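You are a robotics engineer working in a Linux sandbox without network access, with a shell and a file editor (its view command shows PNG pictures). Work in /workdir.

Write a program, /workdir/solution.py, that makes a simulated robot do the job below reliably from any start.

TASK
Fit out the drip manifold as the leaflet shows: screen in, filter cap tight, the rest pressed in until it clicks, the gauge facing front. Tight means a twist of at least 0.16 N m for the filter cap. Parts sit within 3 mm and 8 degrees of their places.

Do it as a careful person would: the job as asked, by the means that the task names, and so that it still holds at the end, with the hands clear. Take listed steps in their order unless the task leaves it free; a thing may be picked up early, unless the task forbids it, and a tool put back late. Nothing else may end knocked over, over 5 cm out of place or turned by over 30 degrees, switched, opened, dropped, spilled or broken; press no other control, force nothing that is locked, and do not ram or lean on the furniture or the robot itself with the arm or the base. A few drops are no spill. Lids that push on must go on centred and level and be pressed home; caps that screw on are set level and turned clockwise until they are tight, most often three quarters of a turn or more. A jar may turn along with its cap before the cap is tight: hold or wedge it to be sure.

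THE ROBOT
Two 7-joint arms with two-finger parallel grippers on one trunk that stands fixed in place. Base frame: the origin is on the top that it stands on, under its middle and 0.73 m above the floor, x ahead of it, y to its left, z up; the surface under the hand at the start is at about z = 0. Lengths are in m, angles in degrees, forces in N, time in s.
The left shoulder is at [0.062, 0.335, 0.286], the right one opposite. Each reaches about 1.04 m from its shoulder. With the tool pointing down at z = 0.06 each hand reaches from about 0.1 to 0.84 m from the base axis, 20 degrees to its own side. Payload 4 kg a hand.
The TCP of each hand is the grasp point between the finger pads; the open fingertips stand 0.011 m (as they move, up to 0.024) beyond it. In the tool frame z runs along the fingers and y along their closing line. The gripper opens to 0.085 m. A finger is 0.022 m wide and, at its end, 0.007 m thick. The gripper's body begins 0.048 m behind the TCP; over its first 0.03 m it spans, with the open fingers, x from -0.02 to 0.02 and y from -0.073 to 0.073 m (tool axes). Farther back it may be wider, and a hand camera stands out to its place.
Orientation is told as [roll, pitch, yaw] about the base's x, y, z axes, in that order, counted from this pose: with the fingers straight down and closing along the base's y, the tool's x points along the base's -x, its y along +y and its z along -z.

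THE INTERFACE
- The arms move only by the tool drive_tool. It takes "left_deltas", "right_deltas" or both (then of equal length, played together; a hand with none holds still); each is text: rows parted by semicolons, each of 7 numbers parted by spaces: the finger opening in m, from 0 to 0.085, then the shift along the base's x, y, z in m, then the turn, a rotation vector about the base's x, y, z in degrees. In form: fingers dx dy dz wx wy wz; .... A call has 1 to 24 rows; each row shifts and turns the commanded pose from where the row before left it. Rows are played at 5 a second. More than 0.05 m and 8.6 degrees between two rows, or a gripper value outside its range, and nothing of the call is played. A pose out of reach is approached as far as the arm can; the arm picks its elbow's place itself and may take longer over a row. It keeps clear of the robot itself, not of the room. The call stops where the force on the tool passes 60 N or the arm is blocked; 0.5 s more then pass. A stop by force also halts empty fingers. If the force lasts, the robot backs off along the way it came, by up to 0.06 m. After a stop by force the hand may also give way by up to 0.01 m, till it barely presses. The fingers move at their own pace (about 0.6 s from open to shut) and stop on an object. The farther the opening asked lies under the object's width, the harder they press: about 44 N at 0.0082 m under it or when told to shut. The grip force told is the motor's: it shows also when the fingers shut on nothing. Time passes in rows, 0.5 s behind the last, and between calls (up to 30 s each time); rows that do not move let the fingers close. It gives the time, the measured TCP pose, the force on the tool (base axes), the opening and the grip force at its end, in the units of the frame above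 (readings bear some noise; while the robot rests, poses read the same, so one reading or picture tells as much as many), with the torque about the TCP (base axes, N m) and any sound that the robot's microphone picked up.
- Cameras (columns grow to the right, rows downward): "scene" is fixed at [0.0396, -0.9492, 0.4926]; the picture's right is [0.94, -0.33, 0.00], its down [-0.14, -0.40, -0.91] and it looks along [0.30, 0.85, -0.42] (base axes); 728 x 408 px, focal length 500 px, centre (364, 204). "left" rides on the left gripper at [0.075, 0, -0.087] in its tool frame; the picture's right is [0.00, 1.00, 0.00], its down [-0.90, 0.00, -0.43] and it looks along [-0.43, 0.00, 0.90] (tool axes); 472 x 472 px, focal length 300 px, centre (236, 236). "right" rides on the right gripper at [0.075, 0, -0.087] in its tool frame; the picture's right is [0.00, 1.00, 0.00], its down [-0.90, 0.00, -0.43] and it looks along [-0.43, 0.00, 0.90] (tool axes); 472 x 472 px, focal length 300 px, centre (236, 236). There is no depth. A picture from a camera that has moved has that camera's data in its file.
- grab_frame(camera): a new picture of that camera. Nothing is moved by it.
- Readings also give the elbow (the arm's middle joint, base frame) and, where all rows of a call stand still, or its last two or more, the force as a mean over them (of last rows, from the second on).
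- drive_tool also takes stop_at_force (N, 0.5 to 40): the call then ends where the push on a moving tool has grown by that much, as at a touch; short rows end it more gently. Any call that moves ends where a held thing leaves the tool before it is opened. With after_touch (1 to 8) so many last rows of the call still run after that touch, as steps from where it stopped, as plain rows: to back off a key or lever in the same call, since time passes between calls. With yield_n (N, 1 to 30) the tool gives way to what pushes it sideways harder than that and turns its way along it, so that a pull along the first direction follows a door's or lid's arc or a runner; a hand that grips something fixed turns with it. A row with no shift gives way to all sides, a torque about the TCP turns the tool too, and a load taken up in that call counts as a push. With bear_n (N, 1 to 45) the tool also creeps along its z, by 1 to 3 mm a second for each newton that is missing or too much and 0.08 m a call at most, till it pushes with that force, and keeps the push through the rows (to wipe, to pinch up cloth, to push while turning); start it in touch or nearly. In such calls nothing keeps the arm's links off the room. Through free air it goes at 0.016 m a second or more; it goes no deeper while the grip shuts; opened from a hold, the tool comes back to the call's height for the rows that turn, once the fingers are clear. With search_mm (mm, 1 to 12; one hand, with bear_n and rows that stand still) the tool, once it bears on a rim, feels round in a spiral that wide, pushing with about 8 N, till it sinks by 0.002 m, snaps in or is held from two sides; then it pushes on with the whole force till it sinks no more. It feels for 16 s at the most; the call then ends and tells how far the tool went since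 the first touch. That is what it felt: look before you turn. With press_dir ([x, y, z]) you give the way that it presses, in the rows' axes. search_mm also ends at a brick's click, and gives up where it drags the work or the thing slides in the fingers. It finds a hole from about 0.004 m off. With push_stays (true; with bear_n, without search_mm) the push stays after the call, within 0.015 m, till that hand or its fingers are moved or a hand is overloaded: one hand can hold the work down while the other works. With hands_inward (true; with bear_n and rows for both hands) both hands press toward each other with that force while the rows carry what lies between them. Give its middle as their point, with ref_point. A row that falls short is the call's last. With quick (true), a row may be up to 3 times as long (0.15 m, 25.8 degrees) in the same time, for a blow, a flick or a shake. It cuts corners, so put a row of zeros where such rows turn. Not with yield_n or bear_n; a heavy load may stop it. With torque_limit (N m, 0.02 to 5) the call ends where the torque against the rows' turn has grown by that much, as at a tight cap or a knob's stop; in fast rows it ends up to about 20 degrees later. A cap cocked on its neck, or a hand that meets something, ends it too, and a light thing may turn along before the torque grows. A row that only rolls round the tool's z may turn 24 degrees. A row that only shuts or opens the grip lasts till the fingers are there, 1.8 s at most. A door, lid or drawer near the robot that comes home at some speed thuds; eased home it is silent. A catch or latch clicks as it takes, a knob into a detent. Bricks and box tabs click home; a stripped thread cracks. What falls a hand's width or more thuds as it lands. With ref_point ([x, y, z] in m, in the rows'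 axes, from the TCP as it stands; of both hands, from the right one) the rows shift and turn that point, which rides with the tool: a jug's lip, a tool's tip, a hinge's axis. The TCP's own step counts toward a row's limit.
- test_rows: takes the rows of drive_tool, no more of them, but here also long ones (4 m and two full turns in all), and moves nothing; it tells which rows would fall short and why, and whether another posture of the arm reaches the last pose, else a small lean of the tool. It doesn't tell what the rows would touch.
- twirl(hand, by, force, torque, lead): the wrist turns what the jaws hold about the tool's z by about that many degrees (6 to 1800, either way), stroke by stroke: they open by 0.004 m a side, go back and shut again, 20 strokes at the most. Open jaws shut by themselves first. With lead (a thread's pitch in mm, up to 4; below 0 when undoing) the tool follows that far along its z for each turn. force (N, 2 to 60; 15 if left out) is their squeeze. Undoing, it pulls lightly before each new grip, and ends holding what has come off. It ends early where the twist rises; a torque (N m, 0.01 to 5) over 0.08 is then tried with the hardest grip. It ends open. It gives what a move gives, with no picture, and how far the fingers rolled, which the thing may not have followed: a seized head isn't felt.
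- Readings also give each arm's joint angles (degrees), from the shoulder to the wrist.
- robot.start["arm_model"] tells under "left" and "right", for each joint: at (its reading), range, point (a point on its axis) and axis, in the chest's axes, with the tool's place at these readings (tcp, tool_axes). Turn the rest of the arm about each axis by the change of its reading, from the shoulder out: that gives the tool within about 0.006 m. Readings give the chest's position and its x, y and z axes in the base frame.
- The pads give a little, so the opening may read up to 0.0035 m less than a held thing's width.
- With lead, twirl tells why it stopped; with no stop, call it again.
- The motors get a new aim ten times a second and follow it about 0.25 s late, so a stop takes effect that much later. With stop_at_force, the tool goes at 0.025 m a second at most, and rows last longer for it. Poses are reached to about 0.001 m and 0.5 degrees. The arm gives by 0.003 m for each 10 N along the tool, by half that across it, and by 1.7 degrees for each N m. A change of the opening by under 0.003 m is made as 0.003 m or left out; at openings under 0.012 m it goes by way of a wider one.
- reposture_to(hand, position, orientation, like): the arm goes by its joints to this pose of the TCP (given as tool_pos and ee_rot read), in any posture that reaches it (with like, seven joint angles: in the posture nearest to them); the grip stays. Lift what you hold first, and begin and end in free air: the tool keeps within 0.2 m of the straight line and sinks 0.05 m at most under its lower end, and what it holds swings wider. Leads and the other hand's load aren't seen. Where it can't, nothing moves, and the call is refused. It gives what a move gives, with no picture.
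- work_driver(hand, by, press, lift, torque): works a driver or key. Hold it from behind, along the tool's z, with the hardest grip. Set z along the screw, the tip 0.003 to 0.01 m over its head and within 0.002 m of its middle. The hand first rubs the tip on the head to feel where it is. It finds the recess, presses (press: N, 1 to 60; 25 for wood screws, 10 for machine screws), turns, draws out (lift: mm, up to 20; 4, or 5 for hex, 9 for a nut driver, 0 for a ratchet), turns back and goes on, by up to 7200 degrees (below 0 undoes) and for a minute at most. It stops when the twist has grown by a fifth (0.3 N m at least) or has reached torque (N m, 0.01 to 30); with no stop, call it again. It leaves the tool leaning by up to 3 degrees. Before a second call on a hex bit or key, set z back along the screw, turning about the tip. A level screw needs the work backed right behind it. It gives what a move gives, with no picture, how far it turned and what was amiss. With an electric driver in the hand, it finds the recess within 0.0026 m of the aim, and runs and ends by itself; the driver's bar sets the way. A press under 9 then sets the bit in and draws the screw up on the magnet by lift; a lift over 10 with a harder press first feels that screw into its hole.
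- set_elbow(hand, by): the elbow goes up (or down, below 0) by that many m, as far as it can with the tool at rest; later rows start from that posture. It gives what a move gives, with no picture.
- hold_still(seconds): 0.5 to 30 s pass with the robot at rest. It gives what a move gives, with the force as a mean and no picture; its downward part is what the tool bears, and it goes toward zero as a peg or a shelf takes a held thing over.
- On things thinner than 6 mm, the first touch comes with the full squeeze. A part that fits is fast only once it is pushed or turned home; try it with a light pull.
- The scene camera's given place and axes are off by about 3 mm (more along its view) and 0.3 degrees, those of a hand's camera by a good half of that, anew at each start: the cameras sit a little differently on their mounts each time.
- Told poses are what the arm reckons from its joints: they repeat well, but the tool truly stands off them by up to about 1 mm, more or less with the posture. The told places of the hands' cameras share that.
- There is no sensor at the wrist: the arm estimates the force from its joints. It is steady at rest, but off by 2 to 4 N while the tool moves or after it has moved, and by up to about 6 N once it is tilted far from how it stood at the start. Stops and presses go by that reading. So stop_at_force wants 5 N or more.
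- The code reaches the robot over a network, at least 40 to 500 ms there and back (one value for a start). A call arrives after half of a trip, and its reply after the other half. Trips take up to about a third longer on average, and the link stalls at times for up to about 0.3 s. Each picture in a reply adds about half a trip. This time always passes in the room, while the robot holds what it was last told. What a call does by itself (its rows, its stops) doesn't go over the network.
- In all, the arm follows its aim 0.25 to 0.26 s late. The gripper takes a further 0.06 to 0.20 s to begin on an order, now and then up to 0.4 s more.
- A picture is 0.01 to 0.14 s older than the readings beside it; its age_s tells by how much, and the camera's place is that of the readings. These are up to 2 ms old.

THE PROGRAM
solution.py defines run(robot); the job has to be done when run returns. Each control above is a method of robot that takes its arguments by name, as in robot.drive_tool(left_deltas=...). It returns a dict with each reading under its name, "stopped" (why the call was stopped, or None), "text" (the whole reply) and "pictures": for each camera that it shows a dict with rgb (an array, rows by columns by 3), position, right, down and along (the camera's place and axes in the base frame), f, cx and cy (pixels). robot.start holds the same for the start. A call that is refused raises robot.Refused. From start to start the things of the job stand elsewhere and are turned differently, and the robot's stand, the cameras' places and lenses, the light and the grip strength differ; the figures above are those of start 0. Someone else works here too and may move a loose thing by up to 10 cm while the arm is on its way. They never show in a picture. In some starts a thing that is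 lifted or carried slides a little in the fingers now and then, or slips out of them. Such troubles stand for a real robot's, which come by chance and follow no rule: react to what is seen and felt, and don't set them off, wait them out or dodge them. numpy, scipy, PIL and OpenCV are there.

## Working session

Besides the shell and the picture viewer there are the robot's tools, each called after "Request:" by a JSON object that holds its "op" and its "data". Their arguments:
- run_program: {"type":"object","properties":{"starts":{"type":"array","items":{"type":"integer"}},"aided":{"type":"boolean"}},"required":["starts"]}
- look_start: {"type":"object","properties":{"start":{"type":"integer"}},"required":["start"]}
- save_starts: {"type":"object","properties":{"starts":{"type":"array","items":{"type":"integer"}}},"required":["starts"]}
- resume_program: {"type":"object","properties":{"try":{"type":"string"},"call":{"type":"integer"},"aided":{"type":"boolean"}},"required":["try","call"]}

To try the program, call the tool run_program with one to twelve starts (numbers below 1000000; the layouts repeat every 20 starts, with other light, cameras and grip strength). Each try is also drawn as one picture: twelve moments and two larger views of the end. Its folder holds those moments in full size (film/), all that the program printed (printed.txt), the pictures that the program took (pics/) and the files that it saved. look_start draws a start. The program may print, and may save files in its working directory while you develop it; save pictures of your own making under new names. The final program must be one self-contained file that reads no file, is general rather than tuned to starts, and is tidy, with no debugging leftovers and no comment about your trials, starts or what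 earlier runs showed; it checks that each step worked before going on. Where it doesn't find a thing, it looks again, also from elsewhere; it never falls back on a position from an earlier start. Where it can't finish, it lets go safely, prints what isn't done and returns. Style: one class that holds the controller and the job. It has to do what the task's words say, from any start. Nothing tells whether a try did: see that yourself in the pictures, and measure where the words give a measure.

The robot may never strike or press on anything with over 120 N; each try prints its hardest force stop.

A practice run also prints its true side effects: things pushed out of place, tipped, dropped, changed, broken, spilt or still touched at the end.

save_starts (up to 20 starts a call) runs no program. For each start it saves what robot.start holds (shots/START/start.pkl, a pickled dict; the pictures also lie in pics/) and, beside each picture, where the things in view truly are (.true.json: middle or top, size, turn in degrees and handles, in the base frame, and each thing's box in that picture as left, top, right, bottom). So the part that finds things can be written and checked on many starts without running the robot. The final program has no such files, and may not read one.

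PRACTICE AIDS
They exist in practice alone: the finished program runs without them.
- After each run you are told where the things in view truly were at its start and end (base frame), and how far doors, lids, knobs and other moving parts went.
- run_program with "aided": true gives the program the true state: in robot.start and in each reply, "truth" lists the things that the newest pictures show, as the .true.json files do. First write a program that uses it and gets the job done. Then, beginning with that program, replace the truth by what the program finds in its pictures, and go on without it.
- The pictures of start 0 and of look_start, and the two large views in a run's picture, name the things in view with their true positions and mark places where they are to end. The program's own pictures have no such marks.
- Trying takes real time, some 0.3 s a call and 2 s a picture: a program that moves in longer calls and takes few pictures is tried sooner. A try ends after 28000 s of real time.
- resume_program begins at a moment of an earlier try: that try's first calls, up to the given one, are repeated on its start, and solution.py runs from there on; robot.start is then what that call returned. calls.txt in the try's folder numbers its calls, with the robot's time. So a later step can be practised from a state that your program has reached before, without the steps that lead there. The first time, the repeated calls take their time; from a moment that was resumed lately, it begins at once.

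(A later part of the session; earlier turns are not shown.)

```bash
cd /workdir; cat dev/src/d_vision.py
```

```text
# ---------------------------------------------------------------- seeing

def tints(image):
    """Redness and blueness against green, whatever the brightness."""
    logs = np.log(image + 12.)
    return logs[..., 0] - logs[..., 1], logs[..., 2] - logs[..., 1]


def white_balance(rgb):
    """The gains that give the mat, the largest teal thing in view, its standard colour."""
    pixels = rgb.reshape(-1, 3).astype('f4')
    r, b = tints(pixels)
    mat = (r < -.03) & (abs(b) < .13) & (pixels[:, 1] > 70)
    if mat.mean() < .1:
        return None
    for _ in range(3):
        mat = (np.hypot(r - np.median(r[mat]), b - np.median(b[mat])) < .04) & (pixels[:, 1] > 70)
    return (COLOURS['mat'] / np.median(pixels[mat], axis=0)).astype('f4')


def tone_maps(image):
    """For each tone, how much each pixel looks like it, from -1 to 1."""
    soft = cv2.GaussianBlur(image, (0, 0), .7)
    (r, b), bright = tints(soft), soft.mean(2)
    chroma, gloom = np.hypot(r, b), np.maximum(50 - bright, 0) * .006
    tests = dict(red=[(r + b / 2 - .5) / .12], blue=[(b - .35) / .07], green=[(-r - b - .7) / .25],
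                 yellow=[(-b - .68) / .15, (.3 - abs(r - .25)) / .1],
                 black=[(r + b + .035 + gloom) / .02, (.1 + gloom - chroma) / .03, (100 - bright) / 12],
                 white=[(bright - 105) / 20, (.16 - chroma) / .03, (r + .03) / .02],
                 mat=[(-r - .06) / .03, (.1 - abs(b)) / .03], metal=[(.055 - chroma) / .02])
    return {tone: np.clip(np.min(test, axis=0), -1, 1).astype('f4') for tone, test in tests.items()}


def project(view, points):
    local = (points - view.eye) @ view.axes.T
    return local[..., :2] / np.maximum(local[..., 2:], 1) * view.focal + view.centre


def rays(view, pixels):
    return np.c_[(pixels - view.centre) / view.focal, np.ones(len(pixels))] @ view.axes


def sample(image, pixels):
    pixels = pixels.astype('f4')
    return cv2.remap(image, pixels[..., 0], pixels[..., 1], cv2.INTER_LINEAR)


def in_sight(view, pixels):
    column, row = np.clip(pixels.round(), 0, np.subtract(view.free.shape[::-1], 1)).astype(int).T
    return view.free[row, column] > .5


def paint(solids, pose, view, corner=(0, 0), shape=None):
    """A picture of the solids' numbers, counted from 1."""
    canvas = np.zeros(shape or view.image.shape[:2], np.uint8)
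    clouds = [carry(pose, s.points) for s in solids]
    for i in np.argsort([-np.linalg.norm(c.mean(0) - view.eye) for c in clouds]):
        if ((clouds[i] - view.eye) @ view.axes[2]).max() > 10:
            hull = cv2.convexHull(((project(view, clouds[i]) - corner) * 8).round().astype('i4'))
            cv2.fillConvexPoly(canvas, hull, int(i) + 1, shift=3)
    return canvas


def grown(mask, pixels):
    return cv2.dilate(mask.astype('u1'), np.ones((2 * pixels + 1,) * 2, 'u1')) > 0


def nearest_solid(solids, eye, directions):
    """Which solid each ray meets first; len(solids) for none."""
    depth = np.full((len(solids) + 1, len(directions)), np.inf)
    depth[-1] = 1e6
    directions = unit(directions)
    for i, s in enumerate(solids):
        middle = s.points.mean(0) - eye
        radius = np.linalg.norm(s.points - eye - middle, axis=1).max()
        near = np.flatnonzero(middle @ middle - (directions @ middle) ** 2 < radius ** 2)
        slope = directions[near] @ s.planes[:, :3].T + 1e-12
        t = -(s.planes[:, :3] @ eye + s.planes[:, 3]) / slope
        entry, leave = np.where(slope < 0, t, -np.inf).max(1), np.where(slope > 0, t, np.inf).min(1)
        depth[i, near] = np.where((entry < leave) & (entry > 0), entry, np.inf)
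    return depth.argmin(0)


def in_range(view, points, solids, farthest=500, flattest=.5):
    """Whether each point is near, seen from above and not hidden by some solids."""
    sight = points - view.eye
    return ((np.linalg.norm(sight, axis=1) < farthest) & (unit(sight)[:, 2] < -flattest)
            & (nearest_solid(solids, view.eye, sight) == len(solids)))


def shows_well(view, points, solids):
    """Whether a small thing at each point would be plain to see and whole in the picture."""
    whole = [in_sight(view, project(view, points + 15 * way)) for way in (X, -X, Y, -Y)]
    return in_range(view, points, solids, 420, .6) & np.all(whole, axis=0)


def outline(solids, view, step, hidden_by=()):
    """Visible points where a solid's silhouette borders on another tone: points, picture normals, tones."""
    found = [np.zeros((0, 6))]
    for i, s in enumerate(solids):
        if ((s.points - view.eye) @ view.axes[2]).min() > 15:
            pixels = project(view, s.points)
            a = cv2.convexHull(pixels.astype('f4'), returnPoints=False)[:, 0]
            b = np.roll(a, -1)
            side = pixels[b] - pixels[a]
            length = np.linalg.norm(side, axis=1) + 1e-9
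            ends = np.r_[0, np.cumsum(length)]
            along = np.arange(step / 2, ends[-1], step)
            j = np.searchsorted(ends, along) - 1
            share = ((along - ends[j]) / length[j])[:, None]
            found.append(np.c_[s.points[a[j]] * (1 - share) + s.points[b[j]] * share,
                               side[j, 1] / length[j], -side[j, 0] / length[j], np.full(len(j), i)])
    found = np.vstack(found)
    found = found[in_sight(view, project(view, found[:, :3]))]
    points, normals, own = found[:, :3], found[:, 3:5], found[:, 5].astype(int)
    pixels = project(view, points)
    inside = nearest_solid([*solids, *hidden_by], view.eye, rays(view, pixels - .1 * normals)).clip(0, len(solids))
    outside = nearest_solid(solids, view.eye, rays(view, pixels + normals))
    tones = np.array([s.tone for s in solids] + [''])
    keep = (inside == own) & (tones[inside] != tones[outside])
    return points[keep], normals[keep], tones[inside[keep]], tones[outside[keep]]


def find_edges(view, pixels, normals, inside, outside, reach):
    """The offset along each normal to the edge between the two tones, and how clear that edge is."""
    offsets = np.arange(-reach - 1.5, reach + 1.6, .5)
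    spots = (pixels[:, None] + offsets[:, None] * normals[:, None]).astype('f4')
    profile = cv2.remap(view.image, spots[..., 0], spots[..., 1], cv2.INTER_CUBIC, borderMode=cv2.BORDER_REPLICATE)
    beyond = np.array([COLOURS.get(tone, seen) for tone, seen in zip(outside, profile[:, -3:].mean(1))])
    level = (profile * unit(np.array([COLOURS[tone] for tone in inside]) - beyond + 1e-6)[:, None]).sum(2)
    drop = level[:, :-2] - level[:, 2:]
    j = drop[:, 1:-1].argmax(1) + 1
    before, peak, after = (drop[np.arange(len(j)), j + k] for k in (-1, 0, 1))
    weight = np.where((peak >= before) & (peak >= after) & (peak > 5), np.minimum(peak / 25, 1), 0)
    return offsets[j + 1] + .25 * np.clip((before - after) / np.minimum(before - 2 * peak + after, -1e-6), -1, 1), weight


def adjusted(view, lens):
    """The view with its camera shifted and turned in the camera's own axes."""
    return Bag(**{**vars(view), 'eye': view.eye + lens[:3] @ view.axes, 'axes': turn(lens[3:]).T @ view.axes})


def fit(solids, pose, views, spread, reaches, axes=np.eye(3), wobble=.4, lens_spread=1e-3, step=2., hidden_by=(),
        all_ways=False):
    """Fits a thing's outline to the edges in some views.

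    spread tells how far the pose may be off (three shifts and three turns, in the given axes), wobble how far each
    view's place, and lens_spread each hand's camera. Gives the pose, the share of each view's outline that lies on
    an edge (with all_ways: in the direction where that is least), and each hand's camera correction.
    """
    hands = list(SIDE)
    sigma = np.r_[spread, np.tile(lens_spread * np.array([1.5, 1.5, 1.5, .2, .2, .2]), 2), np.full(3 * len(views), wobble + 1e-3)]
    state, start = np.zeros(len(sigma)), pose
    for reach in reaches:
        model, rows, errors, weights, support = placed(solids, pose), [np.zeros((0, len(sigma)))], [], [], []
        for i, view in enumerate(views):
            lens, own = 6 + 6 * hands.index(view.hand), 18 + 3 * i
            view = adjusted(view, state[lens:lens + 6])
            view.eye = view.eye + state[own:own + 3]
            points, normals, inside, outside = outline(model, view, step, hidden_by)
            if len(points) < 8:
                support.append(np.nan)
                continue
            error, weight = find_edges(view, project(view, points), normals, inside, outside, reach)
            local = (points - view.eye) @ view.axes.T
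            slope = np.c_[normals, -(normals * local[:, :2]).sum(1) / local[:, 2]] * view.focal / local[:, 2:]
            world = slope @ view.axes
            row = np.zeros((len(points), len(sigma)))
            row[:, :6] = np.c_[world @ axes, np.radians(np.cross(points - pose[:3, 3], world)) @ axes]
            row[:, lens:lens + 6] = -np.c_[slope, np.radians(np.cross(local, slope))]
            row[:, own:own + 3] = -world
            rows.append(row), errors.extend(error), weights.extend(weight)
            matched = (weight > 0) & (abs(error) < 1)
            shares = (normals @ about(UP, np.arange(0, 180, 15))[:, :2, 0].T) ** 2 if all_ways else np.ones((len(points), 1))
            support.append((matched @ shares / (shares.sum(0) + 1e-9)).min())
        rows, errors, change = np.vstack(rows), np.array(errors), np.zeros(len(sigma))
        for _ in range(4):
            weight = np.square(weights) / (1 + ((errors - rows @ change) / (reach / 3)) ** 2)
            change = np.linalg.solve(rows.T @ (rows * weight[:, None]) + np.diag(sigma ** -2.),
                                     rows.T @ (errors * weight) - state / sigma ** 2)
        state += change
        pose = frame(turn(axes @ state[3:6]) @ start[:3, :3], start[:3, 3] + axes @ state[:3])
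    return pose, np.array(support), dict(zip(hands, state[6:18].reshape(2, 6)))


def top_view(views, tone, height, cell=4):
    """A tone as seen from above at some height, each spot taken from the view that looks down on it most steeply."""
    x, y = np.meshgrid(np.arange(-100, 800, cell), np.arange(-800, 800, cell))
    spots = np.stack([x, y, np.full(x.shape, height)], -1)
    merged, best = np.zeros(x.shape, 'f4'), np.zeros(x.shape)
    for view in views:
        pixels = project(view, spots)
        steep = unit(view.eye - spots)[..., 2] * (sample(view.free, pixels) > .5)
        merged, best = np.where(steep > best, sample(view.tones[tone], pixels), merged), np.maximum(steep, best)
    return merged, spots


def find_plate(views, tone, half, height, yaws, farthest=np.inf, cell=4):
    """How well a rectangle of some tone matches, and where; what lies beyond the farthest x doesn't count."""
    merged, spots = top_view(views, tone, height, cell)
    merged[spots[..., 0] > farthest] = 0
    size = [max(abs(about(UP, yaws)[:, k, :2]) @ half) // cell + 6 for k in (0, 1)]
    grid = np.stack(np.meshgrid(*(np.arange(-n, n + 1) * cell for n in size)), -1)
    best = (-np.inf, None)
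    for yaw in yaws:
        outside = (abs(grid @ about(UP, yaw)[:2, :2]) - half).max(-1)
        pattern = ((outside < 0) * 1. - ((outside > 4) & (outside < 20))).astype('f4')
        score = cv2.filter2D(merged, -1, pattern, borderType=cv2.BORDER_CONSTANT) / abs(pattern).sum()
        if score.max() > best[0]:
            best = score.max(), frame(about(UP, yaw), spots.reshape(-1, 3)[score.argmax()] * (1, 1, 0))
    return best


def on_level(view, pixel, height):
    ray = rays(view, np.reshape(pixel, (1, 2)))[0]
    return view.eye + ray * (height - view.eye[2]) / min(ray[2], -.05)


def grounds(supports, point, slack=5):
    """The heights of the flat things that may be under a point."""
    beyond = {s.top: np.inf for s in supports}
    for s in supports:
        beyond[s.top] = min(beyond[s.top], (s.planes[abs(s.planes[:, 2]) < .5] @ np.r_[point, 1]).max())
    lowest = max([top for top in beyond if beyond[top] < -slack], default=0)
    return [lowest] + [top for top in beyond if top > lowest and beyond[top] < slack]


def likeness(solids, pose, view):
    """How well the pixels well inside a thing show its tones, from -1 to 1, and the pixels that it covers."""
    canvas, votes = paint(solids, pose, view) * (view.free > 0), []
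    for tone in {s.tone for s in solids} & set(view.tones):
        mine = np.array([0] + [s.tone == tone for s in solids], 'u1')[canvas]
        votes.extend(view.tones[tone][cv2.erode(mine, np.ones((3, 3), 'u1')) > 0])
    return (np.mean(votes) if len(votes) > 25 else np.nan), canvas > 0


def blobs(view, kind, taken):
    """Middles of the patches that have the colour and about the size of the kind's key solid."""
    patch = (cv2.GaussianBlur(view.tones[kind.key.tone], (0, 0), 1) > 0) & (view.free > 0) & ~taken
    depth = cv2.distanceTransform(patch.astype('u1'), cv2.DIST_L2, 5)
    half = np.ptp(kind.key.points, axis=0) / 2
    rows, columns = np.nonzero((depth >= cv2.dilate(depth, np.ones((5, 5), 'u1'))) & (depth > 2))
    found = []
    for i in np.argsort(-depth[rows, columns]):
        pixel = np.array([columns[i], rows[i]], float)
        scale = view.focal / ((on_level(view, pixel, 20) - view.eye) @ view.axes[2])
        if all(np.linalg.norm(pixel - other) > 1.2 * half.max() * scale for other in found):
            if .55 * half.min() < depth[rows[i], columns[i]] / scale < 1.6 * half.max():
                found.append(pixel)
    return found


def ways_to_rest(kind, place, supports):
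    """The (turn, height of the middle) with which a part may rest; place gives its spot for a turn and a height."""
    if kind.racked and grounds(supports, place(UPRIGHT, kind.racked)) == [RACK_TOP]:
        ways = [(UPRIGHT, kind.racked)]
    else:
        ways = []
    return ways + [(rest, z + height) for rest, height in kind.rests for z in {0} | {s.top for s in supports}
                   if z in grounds(supports, place(rest, z + height)) and not (ways and rest[2, 2] < -.9)]


def guesses(view, kind, pixel, supports):
    """The poses in which a resting part would best cover the patch at a pixel."""
    key, found = kind.key.points.mean(0), []
    for rest, height in ways_to_rest(kind, lambda rest, z: on_level(view, pixel, z + (rest @ key)[2]), supports):
        middle = on_level(view, pixel, height + (rest @ key)[2])
        scale = view.focal / ((middle - view.eye) @ view.axes[2])
        half, play = int(np.linalg.norm(kind.points - key, axis=1).max() * scale * 1.15) + 2, int(8 * scale)
        side = 2 * (half + play) + 1
        crops = {s.tone: cv2.getRectSubPix(view.tones[s.tone], (side, side), tuple(pixel))
                 for s in kind.solids if s.tone in view.tones}
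        ring = []
        for yaw in [0.] if kind.round and abs(rest[2, 2]) > .9 else np.arange(0, 360, 15.):
            rotation = about(UP, yaw) @ rest
            canvas = paint(kind.solids, frame(rotation, middle - rotation @ key), view, pixel - half, (2 * half + 1,) * 2)
            score = sum(cv2.matchTemplate(crop, np.array([0] + [s.tone == tone for s in kind.solids], 'f4')[canvas], cv2.TM_CCORR)
                        for tone, crop in crops.items())
            _, top, _, at = cv2.minMaxLoc(score)
            ring.append((top * (top > .15 * np.count_nonzero(canvas)),
                         frame(rotation, on_level(view, pixel + at - play, middle[2]) - rotation @ key)))
        found += [ring[i] for i in range(len(ring)) if ring[i][0] >= max(1, ring[i - 1][0], ring[(i + 1) % len(ring)][0])]
    found.sort(key=lambda guess: -guess[0])
    return [pose for score, pose in found[:5] if score > .7 * found[0][0]]


def levelled(kind, pose):
    """The same pose of a round part, spun so that its y axis is level."""
    axis = pose[:3, 2]
    if not kind.round or abs(axis[2]) > .999:
        return pose
    side = unit(np.cross(UP, axis))
    return frame(np.c_[np.cross(side, axis), side, axis], pose[:3, 3])


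def settle(kind, pose, views, supports):
    """Fits a loose part as resting flat on its support, unless it is seen to lean."""
    pose, support, _ = fit(kind.solids, pose, views, (4, 4, 1.5, 10, 10, 12), (5, 3, 2, 2), step=1.5, hidden_by=supports)
    for rest, height in ways_to_rest(kind, lambda rest, z: pose[:3, 3], supports):
        up = pose[:3, :3] @ rest[2]
        if kind.round and abs(rest[2, 2]) < .1:
            up = unit(UP - pose[:3, 2] * pose[2, 2] + 1e-9)
        if up[2] > np.cos(np.radians(13)) and abs(pose[2, 3] - height) < 3:
            flat = frame(turn(np.degrees(np.cross(up, UP))) @ pose[:3, :3], np.r_[pose[:2, 3], height])
            flat, firm, _ = fit(kind.solids, flat, views, (3, 3, .2, .3, .3, 8), (3, 2), step=1.5, hidden_by=supports)
            if up[2] > np.cos(np.radians(5)) or np.nansum(firm - support) > -.06 * len(views):
                return levelled(kind, flat), firm
    return levelled(kind, pose), support


def fit_held(kind, expected, closing, view):
    """The pose of a part that may have slid and tipped between the pads, and the share of its outline that fits.

    Its distance from the camera can't be told as well as it is known, so it is left as expected.
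    """
    sight = unit(expected[:3, 3] - view.eye)
    axes, tries = np.c_[np.cross(closing, sight), closing, sight], []
    for slide, tip in product((0, -2.5, 2.5, -5, 5, -8, 8, -11, 11), (0., -12., 12.)):
        start = frame(about(closing, tip) @ expected[:3, :3], expected[:3, 3] + slide * axes[:, 0])
        pose, support, _ = fit(kind.solids, start, [view], (1.2, .5, .1, .5, 3, .5), (4, 2, 2), axes, wobble=0, step=1.5)
        tries.append((np.nan_to_num(support[0]) - np.dot((.015, .008), gap(pose, expected)), pose, support[0]))
    return max(tries, key=lambda one: one[0])[1:]


def find_parts(views, names, expected, known, supports, within):
    """The loose parts in some views.

    expected: parts as they were last seen; known: solids that are no parts; within: tells whether a place counts.
    """
    taken = [grown(paint(known, frame(), view), 2) for view in views]
    found = []
    for name in names:
        kind, tried = KINDS[name], []
        for view, mask in zip(views, taken):
            spots = [pixel for pixel in blobs(view, kind, mask)
                     if within(point := on_level(view, pixel, 20)) and in_range(view, point[None], TRUNK)]
            earlier = [thing.pose for thing in expected
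                       if thing.name == name and within(thing.pose[:3, 3]) and shows_well(view, thing.pose[None, :3, 3], TRUNK)]
            for guess in earlier + [guess for pixel in spots for guess in guesses(view, kind, pixel, supports)]:
                if any(close(guess, other, 3, 10) for other in tried):
                    continue
                tried.append(guess)
                pose, edges = settle(kind, guess, views, supports)
                tones, covers = zip(*(likeness(kind.solids, pose, other) for other in views))
                areas = np.array([cover.sum() for cover in covers]) * np.isfinite(tones) * np.isfinite(edges)
                if areas.any():
                    tone, edge = (np.nansum(areas * np.array(x)) / areas.sum() for x in (tones, edges))
                    brightness = np.median(np.vstack([other.image[cover] for other, cover in zip(views, covers)]))
                    if tone > .2 and edge > .5 and tone + edge > 1.1 and (name != 'stopper' or brightness < 68):
                        found.append(Bag(name=name, pose=pose, tone=tone, edge=edge, covers=covers,
                                         weight=(1 + tone) * edge * np.sqrt(areas.sum())))
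    parts = []
    for thing in sorted(found, key=lambda thing: -thing.weight):
        shared = sum((cover & mask).sum() for cover, mask in zip(thing.covers, taken))
        if shared < .5 * sum(cover.sum() for cover in thing.covers):
            taken = [mask | cover for cover, mask in zip(thing.covers, taken)]
            parts.append(thing)
    return parts
```

```bash
cd /workdir; cat dev/src/e_plan.py; sed -n 1,260p dev/src/f_job.py
```

```text
# ---------------------------------------------------------------- planning

MAP_CORNER, MAP_SIZE = np.array([[-400, -1000], [1300, 2000]])

# For fingers, links and body: the least gap sideways, an ample one, and the least gap below.
GAPS = (1, 5, .8), (4, 10, 3), (7, 22, 5)
PLAY = 5


def relief(solids):
    """Maps of the heights above which each portion of the gripper is clear of some solids, just and amply."""
    heights = np.zeros(MAP_SIZE, 'f4')
    for s in sorted(solids, key=lambda s: s.points[:, 2].max()):
        hull = cv2.convexHull(((s.points[:, :2] - MAP_CORNER)[:, ::-1] * 8).round().astype('i4'))
        cv2.fillConvexPoly(heights, hull, float(s.points[:, 2].max()), shift=3)

    def widened(by):
        return cv2.dilate(heights, cv2.getStructuringElement(cv2.MORPH_ELLIPSE if by < 8 else cv2.MORPH_RECT, (2 * by + 1,) * 2))

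    return [(widened(least) + below, widened(ample) + below) for least, ample, below in GAPS]


def headroom(heights, points, poses):
    """How far some points that ride with each pose stay above a height map."""
    spots = carry(poses.astype('f4'), points.astype('f4'))
    cells = np.clip((spots[..., :2] - MAP_CORNER + .5).astype('i4'), 0, MAP_SIZE - 1)
    return (spots[..., 2] - heights[cells[..., 0], cells[..., 1]]).min(-1)


@lru_cache(maxsize=None)
def gripper_skin(width, play=0):
    """Points on the fingers, links and body of a gripper that shuts to a width from some more."""
    (pads, _, _), (fingers, links, body) = gripper(width), gripper(min(width + play, OPEN))
    return skin(pads[:2] + fingers, 3), skin(links, 7), skin(body, 15)


def crowding(maps, clouds, poses):
    """0 for tool poses that are amply clear, more for tight ones, infinite for those that touch."""
    cost = np.zeros(len(poses))
    for (least, ample), cloud in zip(maps, clouds):
        for chunk in np.array_split(np.flatnonzero(cost < np.inf), len(poses) // 300 + 1):
            cost[chunk] += np.where(headroom(least, cloud, poses[chunk]) < 0, np.inf, .8 * (headroom(ample, cloud, poses[chunk]) < 0))
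    return cost


@lru_cache(maxsize=None)
def grasps(name):
    """The tool's poses in a part's frame by which it may be held, with their widths, uses and costs.

    The hand leans so that a part picked up lying can be put down upright. The pads sit off centre where they lean,
    so that their lower corner stays above the ground.
    """
    kind, found = KINDS[name], []
    leans = [(angle, 5.5 * np.sin(np.radians(2 * angle))) for angle in (0, 15, 25, 32, 38, 45, 52)] + [(0, 6), (15, 6.5)]
    leans += [(-angle, -offset) for angle, offset in leans[1:]]
    for axis, z, reach, use in kind.holds:
        along = kind.points @ axis
        point = z * UP + axis * ((along.max() + along.min()) / 2 - z * axis[2])
        across = [way for way in np.vstack([np.eye(3), -np.eye(3)]) if abs(way @ axis) < .01 and (way[0] >= 0 or not kind.round)]
        for down, (angle, offset), side in product(across, leans, (1, -1)):
            forward, sine = about(axis, angle) @ down, np.sin(np.radians(angle))
            depth = (reach - 11 * abs(sine) + offset * sine) / (forward @ down)
            if depth > 2.9:
                tcp = point + offset * np.cross(axis, forward) + (depth - fingertip(np.ptp(along))) * forward
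                pose = frame(np.c_[np.cross(side * axis, forward), side * axis, forward], tcp)
                fits = use == 'fit' or use == 'screw' and angle == offset == 0
                skew = 1 + abs(axis[2] * np.hypot(*axis[:2])) * 4 if use == 'free' else 0
                found.append((pose, round(np.ptp(along)), fits, use == 'free', skew + abs(offset) / 20 + .3 * (use == 'shift')))
    return Bag(**dict(zip(('poses', 'widths', 'fits', 'skew', 'costs'), map(np.array, zip(*found)))))


def alike(kind, pose):
    """The poses that can't be told from this one and may serve for a grasp."""
    return pose[None] if kind.round and abs(pose[2, 2]) < .9 else pose @ kind.spins


def ways_to_put_down(kind):
    """The (turn, height of the middle) with which a part may be put down for a new grasp."""
    return [(levelled(kind, frame(about(UP, yaw) @ rest))[:3, :3], height) for rest, height in kind.rests if rest[2, 2] > -.9
            for yaw in ([0.] if kind.round and rest[2, 2] > .9 else np.arange(0, 360, 30.))]


def ways_out(thing, solids, headings):
    """The straight shifts by which a part can be pushed without being wedged against some solids."""
    lengths = np.arange(0, 345, 5)
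    shifts = lengths[:, None, None] * (about(UP, headings) @ X)
    spots = thing.pose[:3, 3] + shifts
    room = np.min([(spots @ s.planes[:, :3].T + s.planes[:, 3]).max(-1) for s in solids], axis=0)
    clear = np.minimum.accumulate(room) > np.minimum(room[0], 10) - 2
    return shifts[clear & np.isin(lengths, (20, 35, 60, 100, 160, 220, 280, 340))[:, None]]


def pushes(thing, way):
    """Poses of the shut gripper with its tips behind a part; how far each has to go to touch it, and its drawback."""
    choices = product(range(0, 360, 90), (-45, -25, 0, 25, 45), range(-16, 17, 4), range(-6, 13, 3), (10, 15, 25))
    yaw, lean, aside, rise, back = np.transpose(list(choices))
    rotations = about(UP, yaw + np.degrees(np.arctan2(way[1], way[0]))) @ about(Y, lean) @ DOWN
    extent = (KINDS[thing.name].points @ thing.pose[:3, :3].T @ -way).max()
    tips = np.c_[aside, rise, -extent - back] @ np.array([np.cross(UP, way), UP, way])
    poses, pads = frame(rotations, tips - rotations[..., 2] * fingertip(SHUT)), gripper_skin(SHUT)[0]
    miss = np.linalg.norm(np.cross(carry(poses, pads[pads[:, 2] > 12][::3]), way), axis=-1).min(1)
    some = miss < 6.5
    return shifted(poses[some], thing.pose[:3, 3]), back[some] - 7, (miss[some] / 4) ** 2 + abs(aside[some]) / 10


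def seat_pose(name, place):
    return frame(position=(*place, KINDS[name].seat))


def with_ends(path):
    """Raises a height profile so that it climbs once and comes down once."""
    path = cv2.dilate(path[None], np.ones((1, 9), 'u1'))[0]
    return np.minimum(np.maximum.accumulate(path), np.maximum.accumulate(path[::-1])[::-1])


def line(start, end, count=40):
    share = np.linspace(0, 1, count)[:, None]
    return frame(turn(share * turn_vector(end[:3, :3] @ start[:3, :3].T)) @ start[:3, :3],
                 start[:3, 3] + share * (end[:3, 3] - start[:3, 3]))


def rows_along(path, step):
    """The shifts and turns that follow a path of poses in rows of at most a step's length."""
    def steps(poses):
        return np.diff(poses[:, :3, 3], axis=0), turn_vector(poses[1:, :3, :3] @ np.swapaxes(poses[:-1, :3, :3], 1, 2))

    shifts, turns = steps(path)
    progress = np.r_[0, np.cumsum(np.maximum(np.linalg.norm(shifts, axis=1) / step, np.linalg.norm(turns, axis=1) / 8) + 1e-9)]
    at = np.interp(np.linspace(0, progress[-1], int(progress[-1]) + 2), progress, np.arange(len(path)))
    index = at.astype(int).clip(0, len(path) - 2)
    share = (at - index)[:, None]
    shifts, turns = steps(frame(turn(turns[index] * share) @ path[index, :3, :3], path[index, :3, 3] + shifts[index] * share))
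    return np.c_[shifts / 1000, turns]


# ---------------------------------------------------------------- the controller and the job

class ManifoldFitter:
    """A step that goes wrong raises RuntimeError: the hand puts down what it holds, and the step is tried anew.

    A part that can't be found or got at raises LookupError: its step is put off.
    """

    def __init__(self, robot):
        self.robot, self.state = robot, dict(robot.start)
        self.opening = {hand: min(self.width(hand), OPEN) for hand in SIDE}
        self.gains, self.lens = {}, {hand: np.zeros(6) for hand in SIDE}
        self.board = self.manifold = self.hand = self.held = None
        self.loose, self.fitted, self.failed, self.stiff = [], [], [], set()
        self.unseen = np.zeros((0, 3))
        self.clicked = self.manifold_lost = self.left_at_seat = False

    # ---- readings and plain moves

    def call(self, control, **arguments):
        reply = getattr(self.robot, control)(**arguments)
        self.state.update(reply)
        self.clicked |= 'heard: snap' in reply['text'] or 'heard: click' in reply['text']
        return reply

    def tool(self, hand=None):
        hand = hand or self.hand
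        rotation = Rotation.from_euler('xyz', self.state[hand + '_ee_rot'], degrees=True).as_matrix() @ DOWN
        return frame(rotation, np.multiply(self.state[hand + '_tool_pos'], 1000))

    def width(self, hand=None):
        return self.state[(hand or self.hand) + '_width'] * 1000

    def grip(self):
        return self.state[self.hand + '_grip_force']

    def posture(self):
        """The joint angles that the present pose has with the elbow up."""
        both = postures(self.hand, self.tool())
        wrist = np.multiply(self.state[self.hand + '_joint angles'][4:], (SIDE[self.hand], 1, SIDE[self.hand]))
        both[:, 3:] = wrist + (both[:, 3:] - wrist + 180) % 360 - 180
        return both[np.argmin(abs(both[:, 3:] - wrist) @ (1, 3, 1))]

    def play(self, rows, **options):
        """Plays rows of shifts and turns. Tells why the hand was stopped, if it was."""
        for first in range(0, len(rows), 24):
            deltas = '; '.join(' '.join(f'{x:.5f}' for x in (self.opening[self.hand] / 1000, *row)) for row in rows[first:first + 24])
            stopped = self.call('drive_tool', **{self.hand + '_deltas': deltas}, **options)['stopped']
            if stopped:
                break
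        if self.held and self.grip() < 4:
            name, self.held = self.held.name, None
            self.lose_track(self.tool()[:3, 3])
            raise RuntimeError(f'the {name} slipped out of the fingers')
        return stopped

    def move(self, target, step=30, **options):
        return self.play(rows_along(line(self.tool(), target), step), **options)

    def lift(self, height, step=30):
        self.move(shifted(self.tool(), height * UP), step)

    def lower(self, target, force=7):
        """Moves gently to a pose, or as far as a touch."""
        return self.move(target, 2.5, stop_at_force=force)

    def fingers(self, opening):
        self.opening[self.hand] = float(np.clip(opening, 0, OPEN))
        self.play(np.zeros((1, 6)))

    # ---- the room, and ways through it

    def assembly(self):
        return MANIFOLD + [s for name, place in self.fitted for s in placed(KINDS[name].solids, seat_pose(name, place))]

    def fixtures(self):
        return placed(self.assembly() + BRACKETS, self.manifold)

    def supports(self):
        return placed(BOARD[:4], self.board) + placed(MANIFOLD[:1], self.manifold)

    def obstacles(self, without=None):
        if self.manifold is None:
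            return TRUNK + UNEXPLORED
        things = [s for thing in self.loose if thing is not without for s in placed(KINDS[thing.name].solids, thing.pose)]
        return TRUNK + placed(BOARD + BENCH, self.board) + self.fixtures() + things

    def margin(self, points):
        """How far some points lie inside the mat's edge."""
        return (MAT - abs(points[..., :2] - self.board[:2, 3])).min(-1)

    def on_table(self, points, inset):
        spots = points[..., :2] - self.board[:2, 3]
        return np.minimum(spots - TABLE[0], TABLE[1] - spots).min(-1) > inset

    def parking(self, hand):
        """Where a hand waits while the other works."""
        if hand == 'right':
            return frame(about(UP, -80) @ DOWN, (140, -720, 220))
        return frame(DOWN, (420, 370 if self.board is None else self.board[1, 3] + 440, 250))

    def effort(self, hand, poses):
        """How hard it is for a hand to reach some tool poses and keep off the other arm; more where it failed before."""
        near = distance_to_arm(OTHER[hand], self.parking(OTHER[hand]), poses) < 200
        again = sum(np.linalg.norm((poses - failed)[:, :2] * (30, 30, 30, 1), axis=(1, 2)) < 10 for failed in self.failed)
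        return np.where(near, np.inf, strain(postures(hand, poses)).min(0) + 3 * again)

    def route(self, knots, target, heights):
        """A path through some postures to a pose, raised clear of everything, or None."""
        joints = np.vstack([np.linspace(a, b, int(abs(b - a).max()) + 2) for a, b in zip(knots, knots[1:])])
        path = arm_at(self.hand, joints)[1]
        points = np.vstack([cloud[::4] for cloud in gripper_skin(5 * round(self.width() / 5))])
        if self.held:
            points = np.vstack([points, carry(np.linalg.inv(self.held.grasp), KINDS[self.held.name].points)])
        rise = with_ends(path[:, 2, 3] + np.maximum(15 - headroom(heights, points, path), 0)) - path[:, 2, 3]
        path = shifted(path, np.outer(rise, UP))
        arm, apart = postures(self.hand, path)[0], distance_to_arm(OTHER[self.hand], self.tool(OTHER[self.hand]), path)
        if (rise.max() < 300 and arm[:, 1].min() > min(4, knots[0][1] - 1) and arm[:, 2].min() > 15
                and apart.min() > min(170, apart[0] - 10, apart[-1] - 10)):
            return np.vstack([line(self.tool(), path[0]), path, line(path[-1], target)])

    def travel(self, target):
        """Goes to a pose over whatever is or may be in the way, and comes straight down to it."""
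        (least, ample), here = relief(self.obstacles())[-1], self.posture()
        both = postures(self.hand, target)
        there = both[np.argmin(np.minimum(strain(both), 9) + abs(both - here).max(1) / 300)]
        azimuth, *_, spin = (here + there) / 2
        ways = [[here, there]] + [[here, np.r_[share * azimuth, 25, 115, 0, 40, spin], there] for share in (1, 0)]
        paths = (self.route(knots, target, heights) for heights in (ample.clip(TALLEST_PART), ample, least) for knots in ways)
        path = next((path for path in paths if path is not None), None)
        trouble = 'there is no clear way' if path is None else self.play(rows_along(path, 28 if self.held else 45))
        if not trouble and not close(self.tool(), target, 1.5, 1) and close(self.tool(), target, 25, 15):
            trouble = self.move(target)
        if trouble or not close(self.tool(), target, 3, 2):
            self.failed.append(target)
            raise RuntimeError(f'the {self.hand} hand did not arrive: {trouble or "it fell short"}')

    def straighten(self):
        """Brings the elbow back over the arm, where the planning expects it; by the joints if the arm is tangled."""
        def astray():
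            return np.linalg.norm(arm_at(hand, self.posture())[0] - np.multiply(self.state[hand + '_elbow'], 1000))

        hand = self.hand
        if self.state[hand + '_joint angles'][1] >= 0 and astray() > 60:
            self.call('set_elbow', hand=hand, by=.3)
        joints = self.state[hand + '_joint angles']
        if joints[1] < 0 or astray() > 200 or max(abs(joints[4]), abs(joints[6])) > 165:
            place = SHOULDER[hand] * (0, 1, 0) + (450, 0, 300)
            azimuth, shoulder, elbow, roll, bend, spin = postures(hand, frame(DOWN, place))[0].clip(-140, 140)
            self.lift(max(220 - self.tool()[2, 3], 0))
            try:
                self.call('reposture_to', hand=hand, position=list(place / 1000), orientation=[0, 0, 0],
                          like=[-azimuth, shoulder, 0, elbow, SIDE[hand] * roll, bend, SIDE[hand] * spin])
            except self.robot.Refused:
                self.call('set_elbow', hand=hand, by=.3)

    def use(self, hand):
        """Makes a hand the working one, with the other out of its way."""
        if hand != self.hand:
            self.hand = OTHER[hand]
            self.straighten()
            self.travel(self.easiest(frame(about(UP, np.arange(0, 360, 30.)) @ DOWN, self.parking(self.hand)[:3, 3])))
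            self.hand = hand
        self.straighten()

    def easiest(self, poses, costs=0):
        """Of some tool poses, the one that is easy on the arm and quickly reached."""
        joints = postures(self.hand, poses)
        costs = costs + (strain(joints) + abs(joints - self.posture()).max(-1) / 120).min(0)
        if costs.min() == np.inf:
            raise RuntimeError('a place is out of reach')
        return poses[costs.argmin()]

    # ---- looking

    def picture(self):
        hand = self.hand
        shot = self.call('grab_frame', camera=hand)['pictures'][hand]
        if self.gains.get(hand) is None:
            self.gains[hand] = white_balance(shot['rgb'])
        image = shot['rgb'].astype('f4') * (1 if self.gains[hand] is None else self.gains[hand])
        view = adjusted(Bag(hand=hand, image=image, tones=tone_maps(image), eye=np.multiply(shot['position'], 1000),
                            axes=Rotation.from_matrix([shot['right'], shot['down'], shot['along']]).as_matrix(),
                            focal=shot['f'], centre=np.array([shot['cx'], shot['cy']]) - .5), self.lens[hand])
        fingers, links, body = gripper(min(self.width(), OPEN))
        own = grown(paint(fingers + links + body[:1], self.tool(), view), 4 if self.held else 6)
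        view.free = np.pad(~own[4:-4, 4:-4], 4).astype('f4')
        return view

    def look(self, point, distance, offsets=(0,), yaws=range(0, 360, 15)):
        """Pictures of a point from about a distance, with the camera shifted sideways by each offset."""
        yaw, lean, extra = np.array(list(product(yaws, (-30, -15, 0, 12, 25, 40), (0, 40, 90))), float).T
        rotations = about(UP, yaw) @ about(Y, lean) @ DOWN
        poses = frame(rotations, point - np.einsum('nij,nj->ni', rotations, LENS + np.outer(distance + extra, GAZE)))
        maps, costs = relief(self.obstacles()), abs(lean - 12) / 30 + extra / 50
        for offset in offsets:
            aside = poses @ frame(position=offset * Y)
            costs += self.effort(self.hand, aside) + 4 * crowding(maps, gripper_skin(OPEN), shifted(aside, -10 * UP))
        pose, views = self.easiest(poses, costs), []
        self.opening[self.hand] = OPEN
        for spot in sorted((pose @ frame(position=offset * Y) for offset in offsets), key=lambda spot: gap(spot, self.tool())[0]):
            self.travel(spot)
            views.append(self.picture())
        return views

    def find_manifold(self, views):
        _, guess = find_plate(views, 'metal', (200, 65), 15, np.arange(-90, 90, 4.), self.board[0, 3] + 175)
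        tries = [fit(self.assembly(), guess @ frame(about(UP, yaw)), views, (10, 10, 1, .5, 1, 4), (10, 7, 5, 3), lens_spread=1, step=4)
                 for yaw in (0, 180)]
        pose, support, _ = max(tries, key=lambda one: np.nansum(one[1]))
        if not (support > .55).any():
            raise RuntimeError('the manifold is not seen')
        self.manifold = pose

    def calibrate(self, views):
        """Finds how the working hand's camera sits on its mount, from views of the manifold."""
        along = self.manifold[:3, 0]
        yaw = np.degrees(np.arctan2(along[1], along[0]))
        for x, yaws in ((100, (yaw + 90, yaw - 90)), (-70, (yaw, yaw + 180))):
            views = views + self.look(self.manifold[:3, 3] + x * along + 50 * UP, 240, yaws=np.add.outer(yaws, (-30, 0, 30)).ravel())
        self.manifold, _, lens = fit(self.assembly(), self.manifold, views, (5, 5, 1, .3, 1, 2), (7, 5, 3, 2, 2),
                                     self.manifold[:3, :3], lens_spread=1, step=3)
        self.lens[self.hand] += lens[self.hand]
        return [adjusted(view, lens[self.hand]) for view in views]

    def explore(self):
        """Finds the board and the manifold, and the parts round them."""
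        self.use('right')
        views = []
        for x, y in ((350, -400), (350, -170), (350, 50), (280, -280), (420, -60)):
            views += self.look(np.array([x, y, MAT_TOP]), 365, yaws=(90, -90))
            if len(views) < 3:
                continue
            _, guess = find_plate(views, 'mat', (170, 430), MAT_TOP, [0.])
            self.board, support, _ = fit(BOARD, guess, views, (8, 8, .1, .02, .02, 1), (8, 5, 3, 2), lens_spread=1, step=4)
            if np.nanmean(support) > .4:
                break
        else:
            raise RuntimeError('the board is not seen')
        self.find_manifold(views)
        self.loose = []
        self.lose_track(self.board[:3, 3])
        self.note(self.calibrate(views)[:-2])
        self.use('left')
        views = [self.look(self.board[:3, 3] + (-30, y, MAT_TOP), 340, yaws=(90, -90))[0] for y in (350, 180)]
        self.note(self.calibrate(views)[:-2])
        self.manifold_lost = False
        self.search(KINDS)
        return True

    def lose_track(self, point):
        """Counts the whole table as unseen, to be searched outward from a point."""
        cells = carry(self.board, np.array(list(product(*map(range, TABLE[0] + 10, TABLE[1], (25, 25)), [20]))))
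        cells = cells[headroom(relief(self.obstacles())[0][0], np.zeros((1, 3)), frame(position=cells)) > -10]
        self.unseen = cells[np.argsort(np.linalg.norm(cells - point, axis=1) + 250 * (self.margin(cells) < -45))]

    def note(self, views, middle=None):
        """Brings the board and the list of loose parts up to date from some views: all over them, or round a point."""
```

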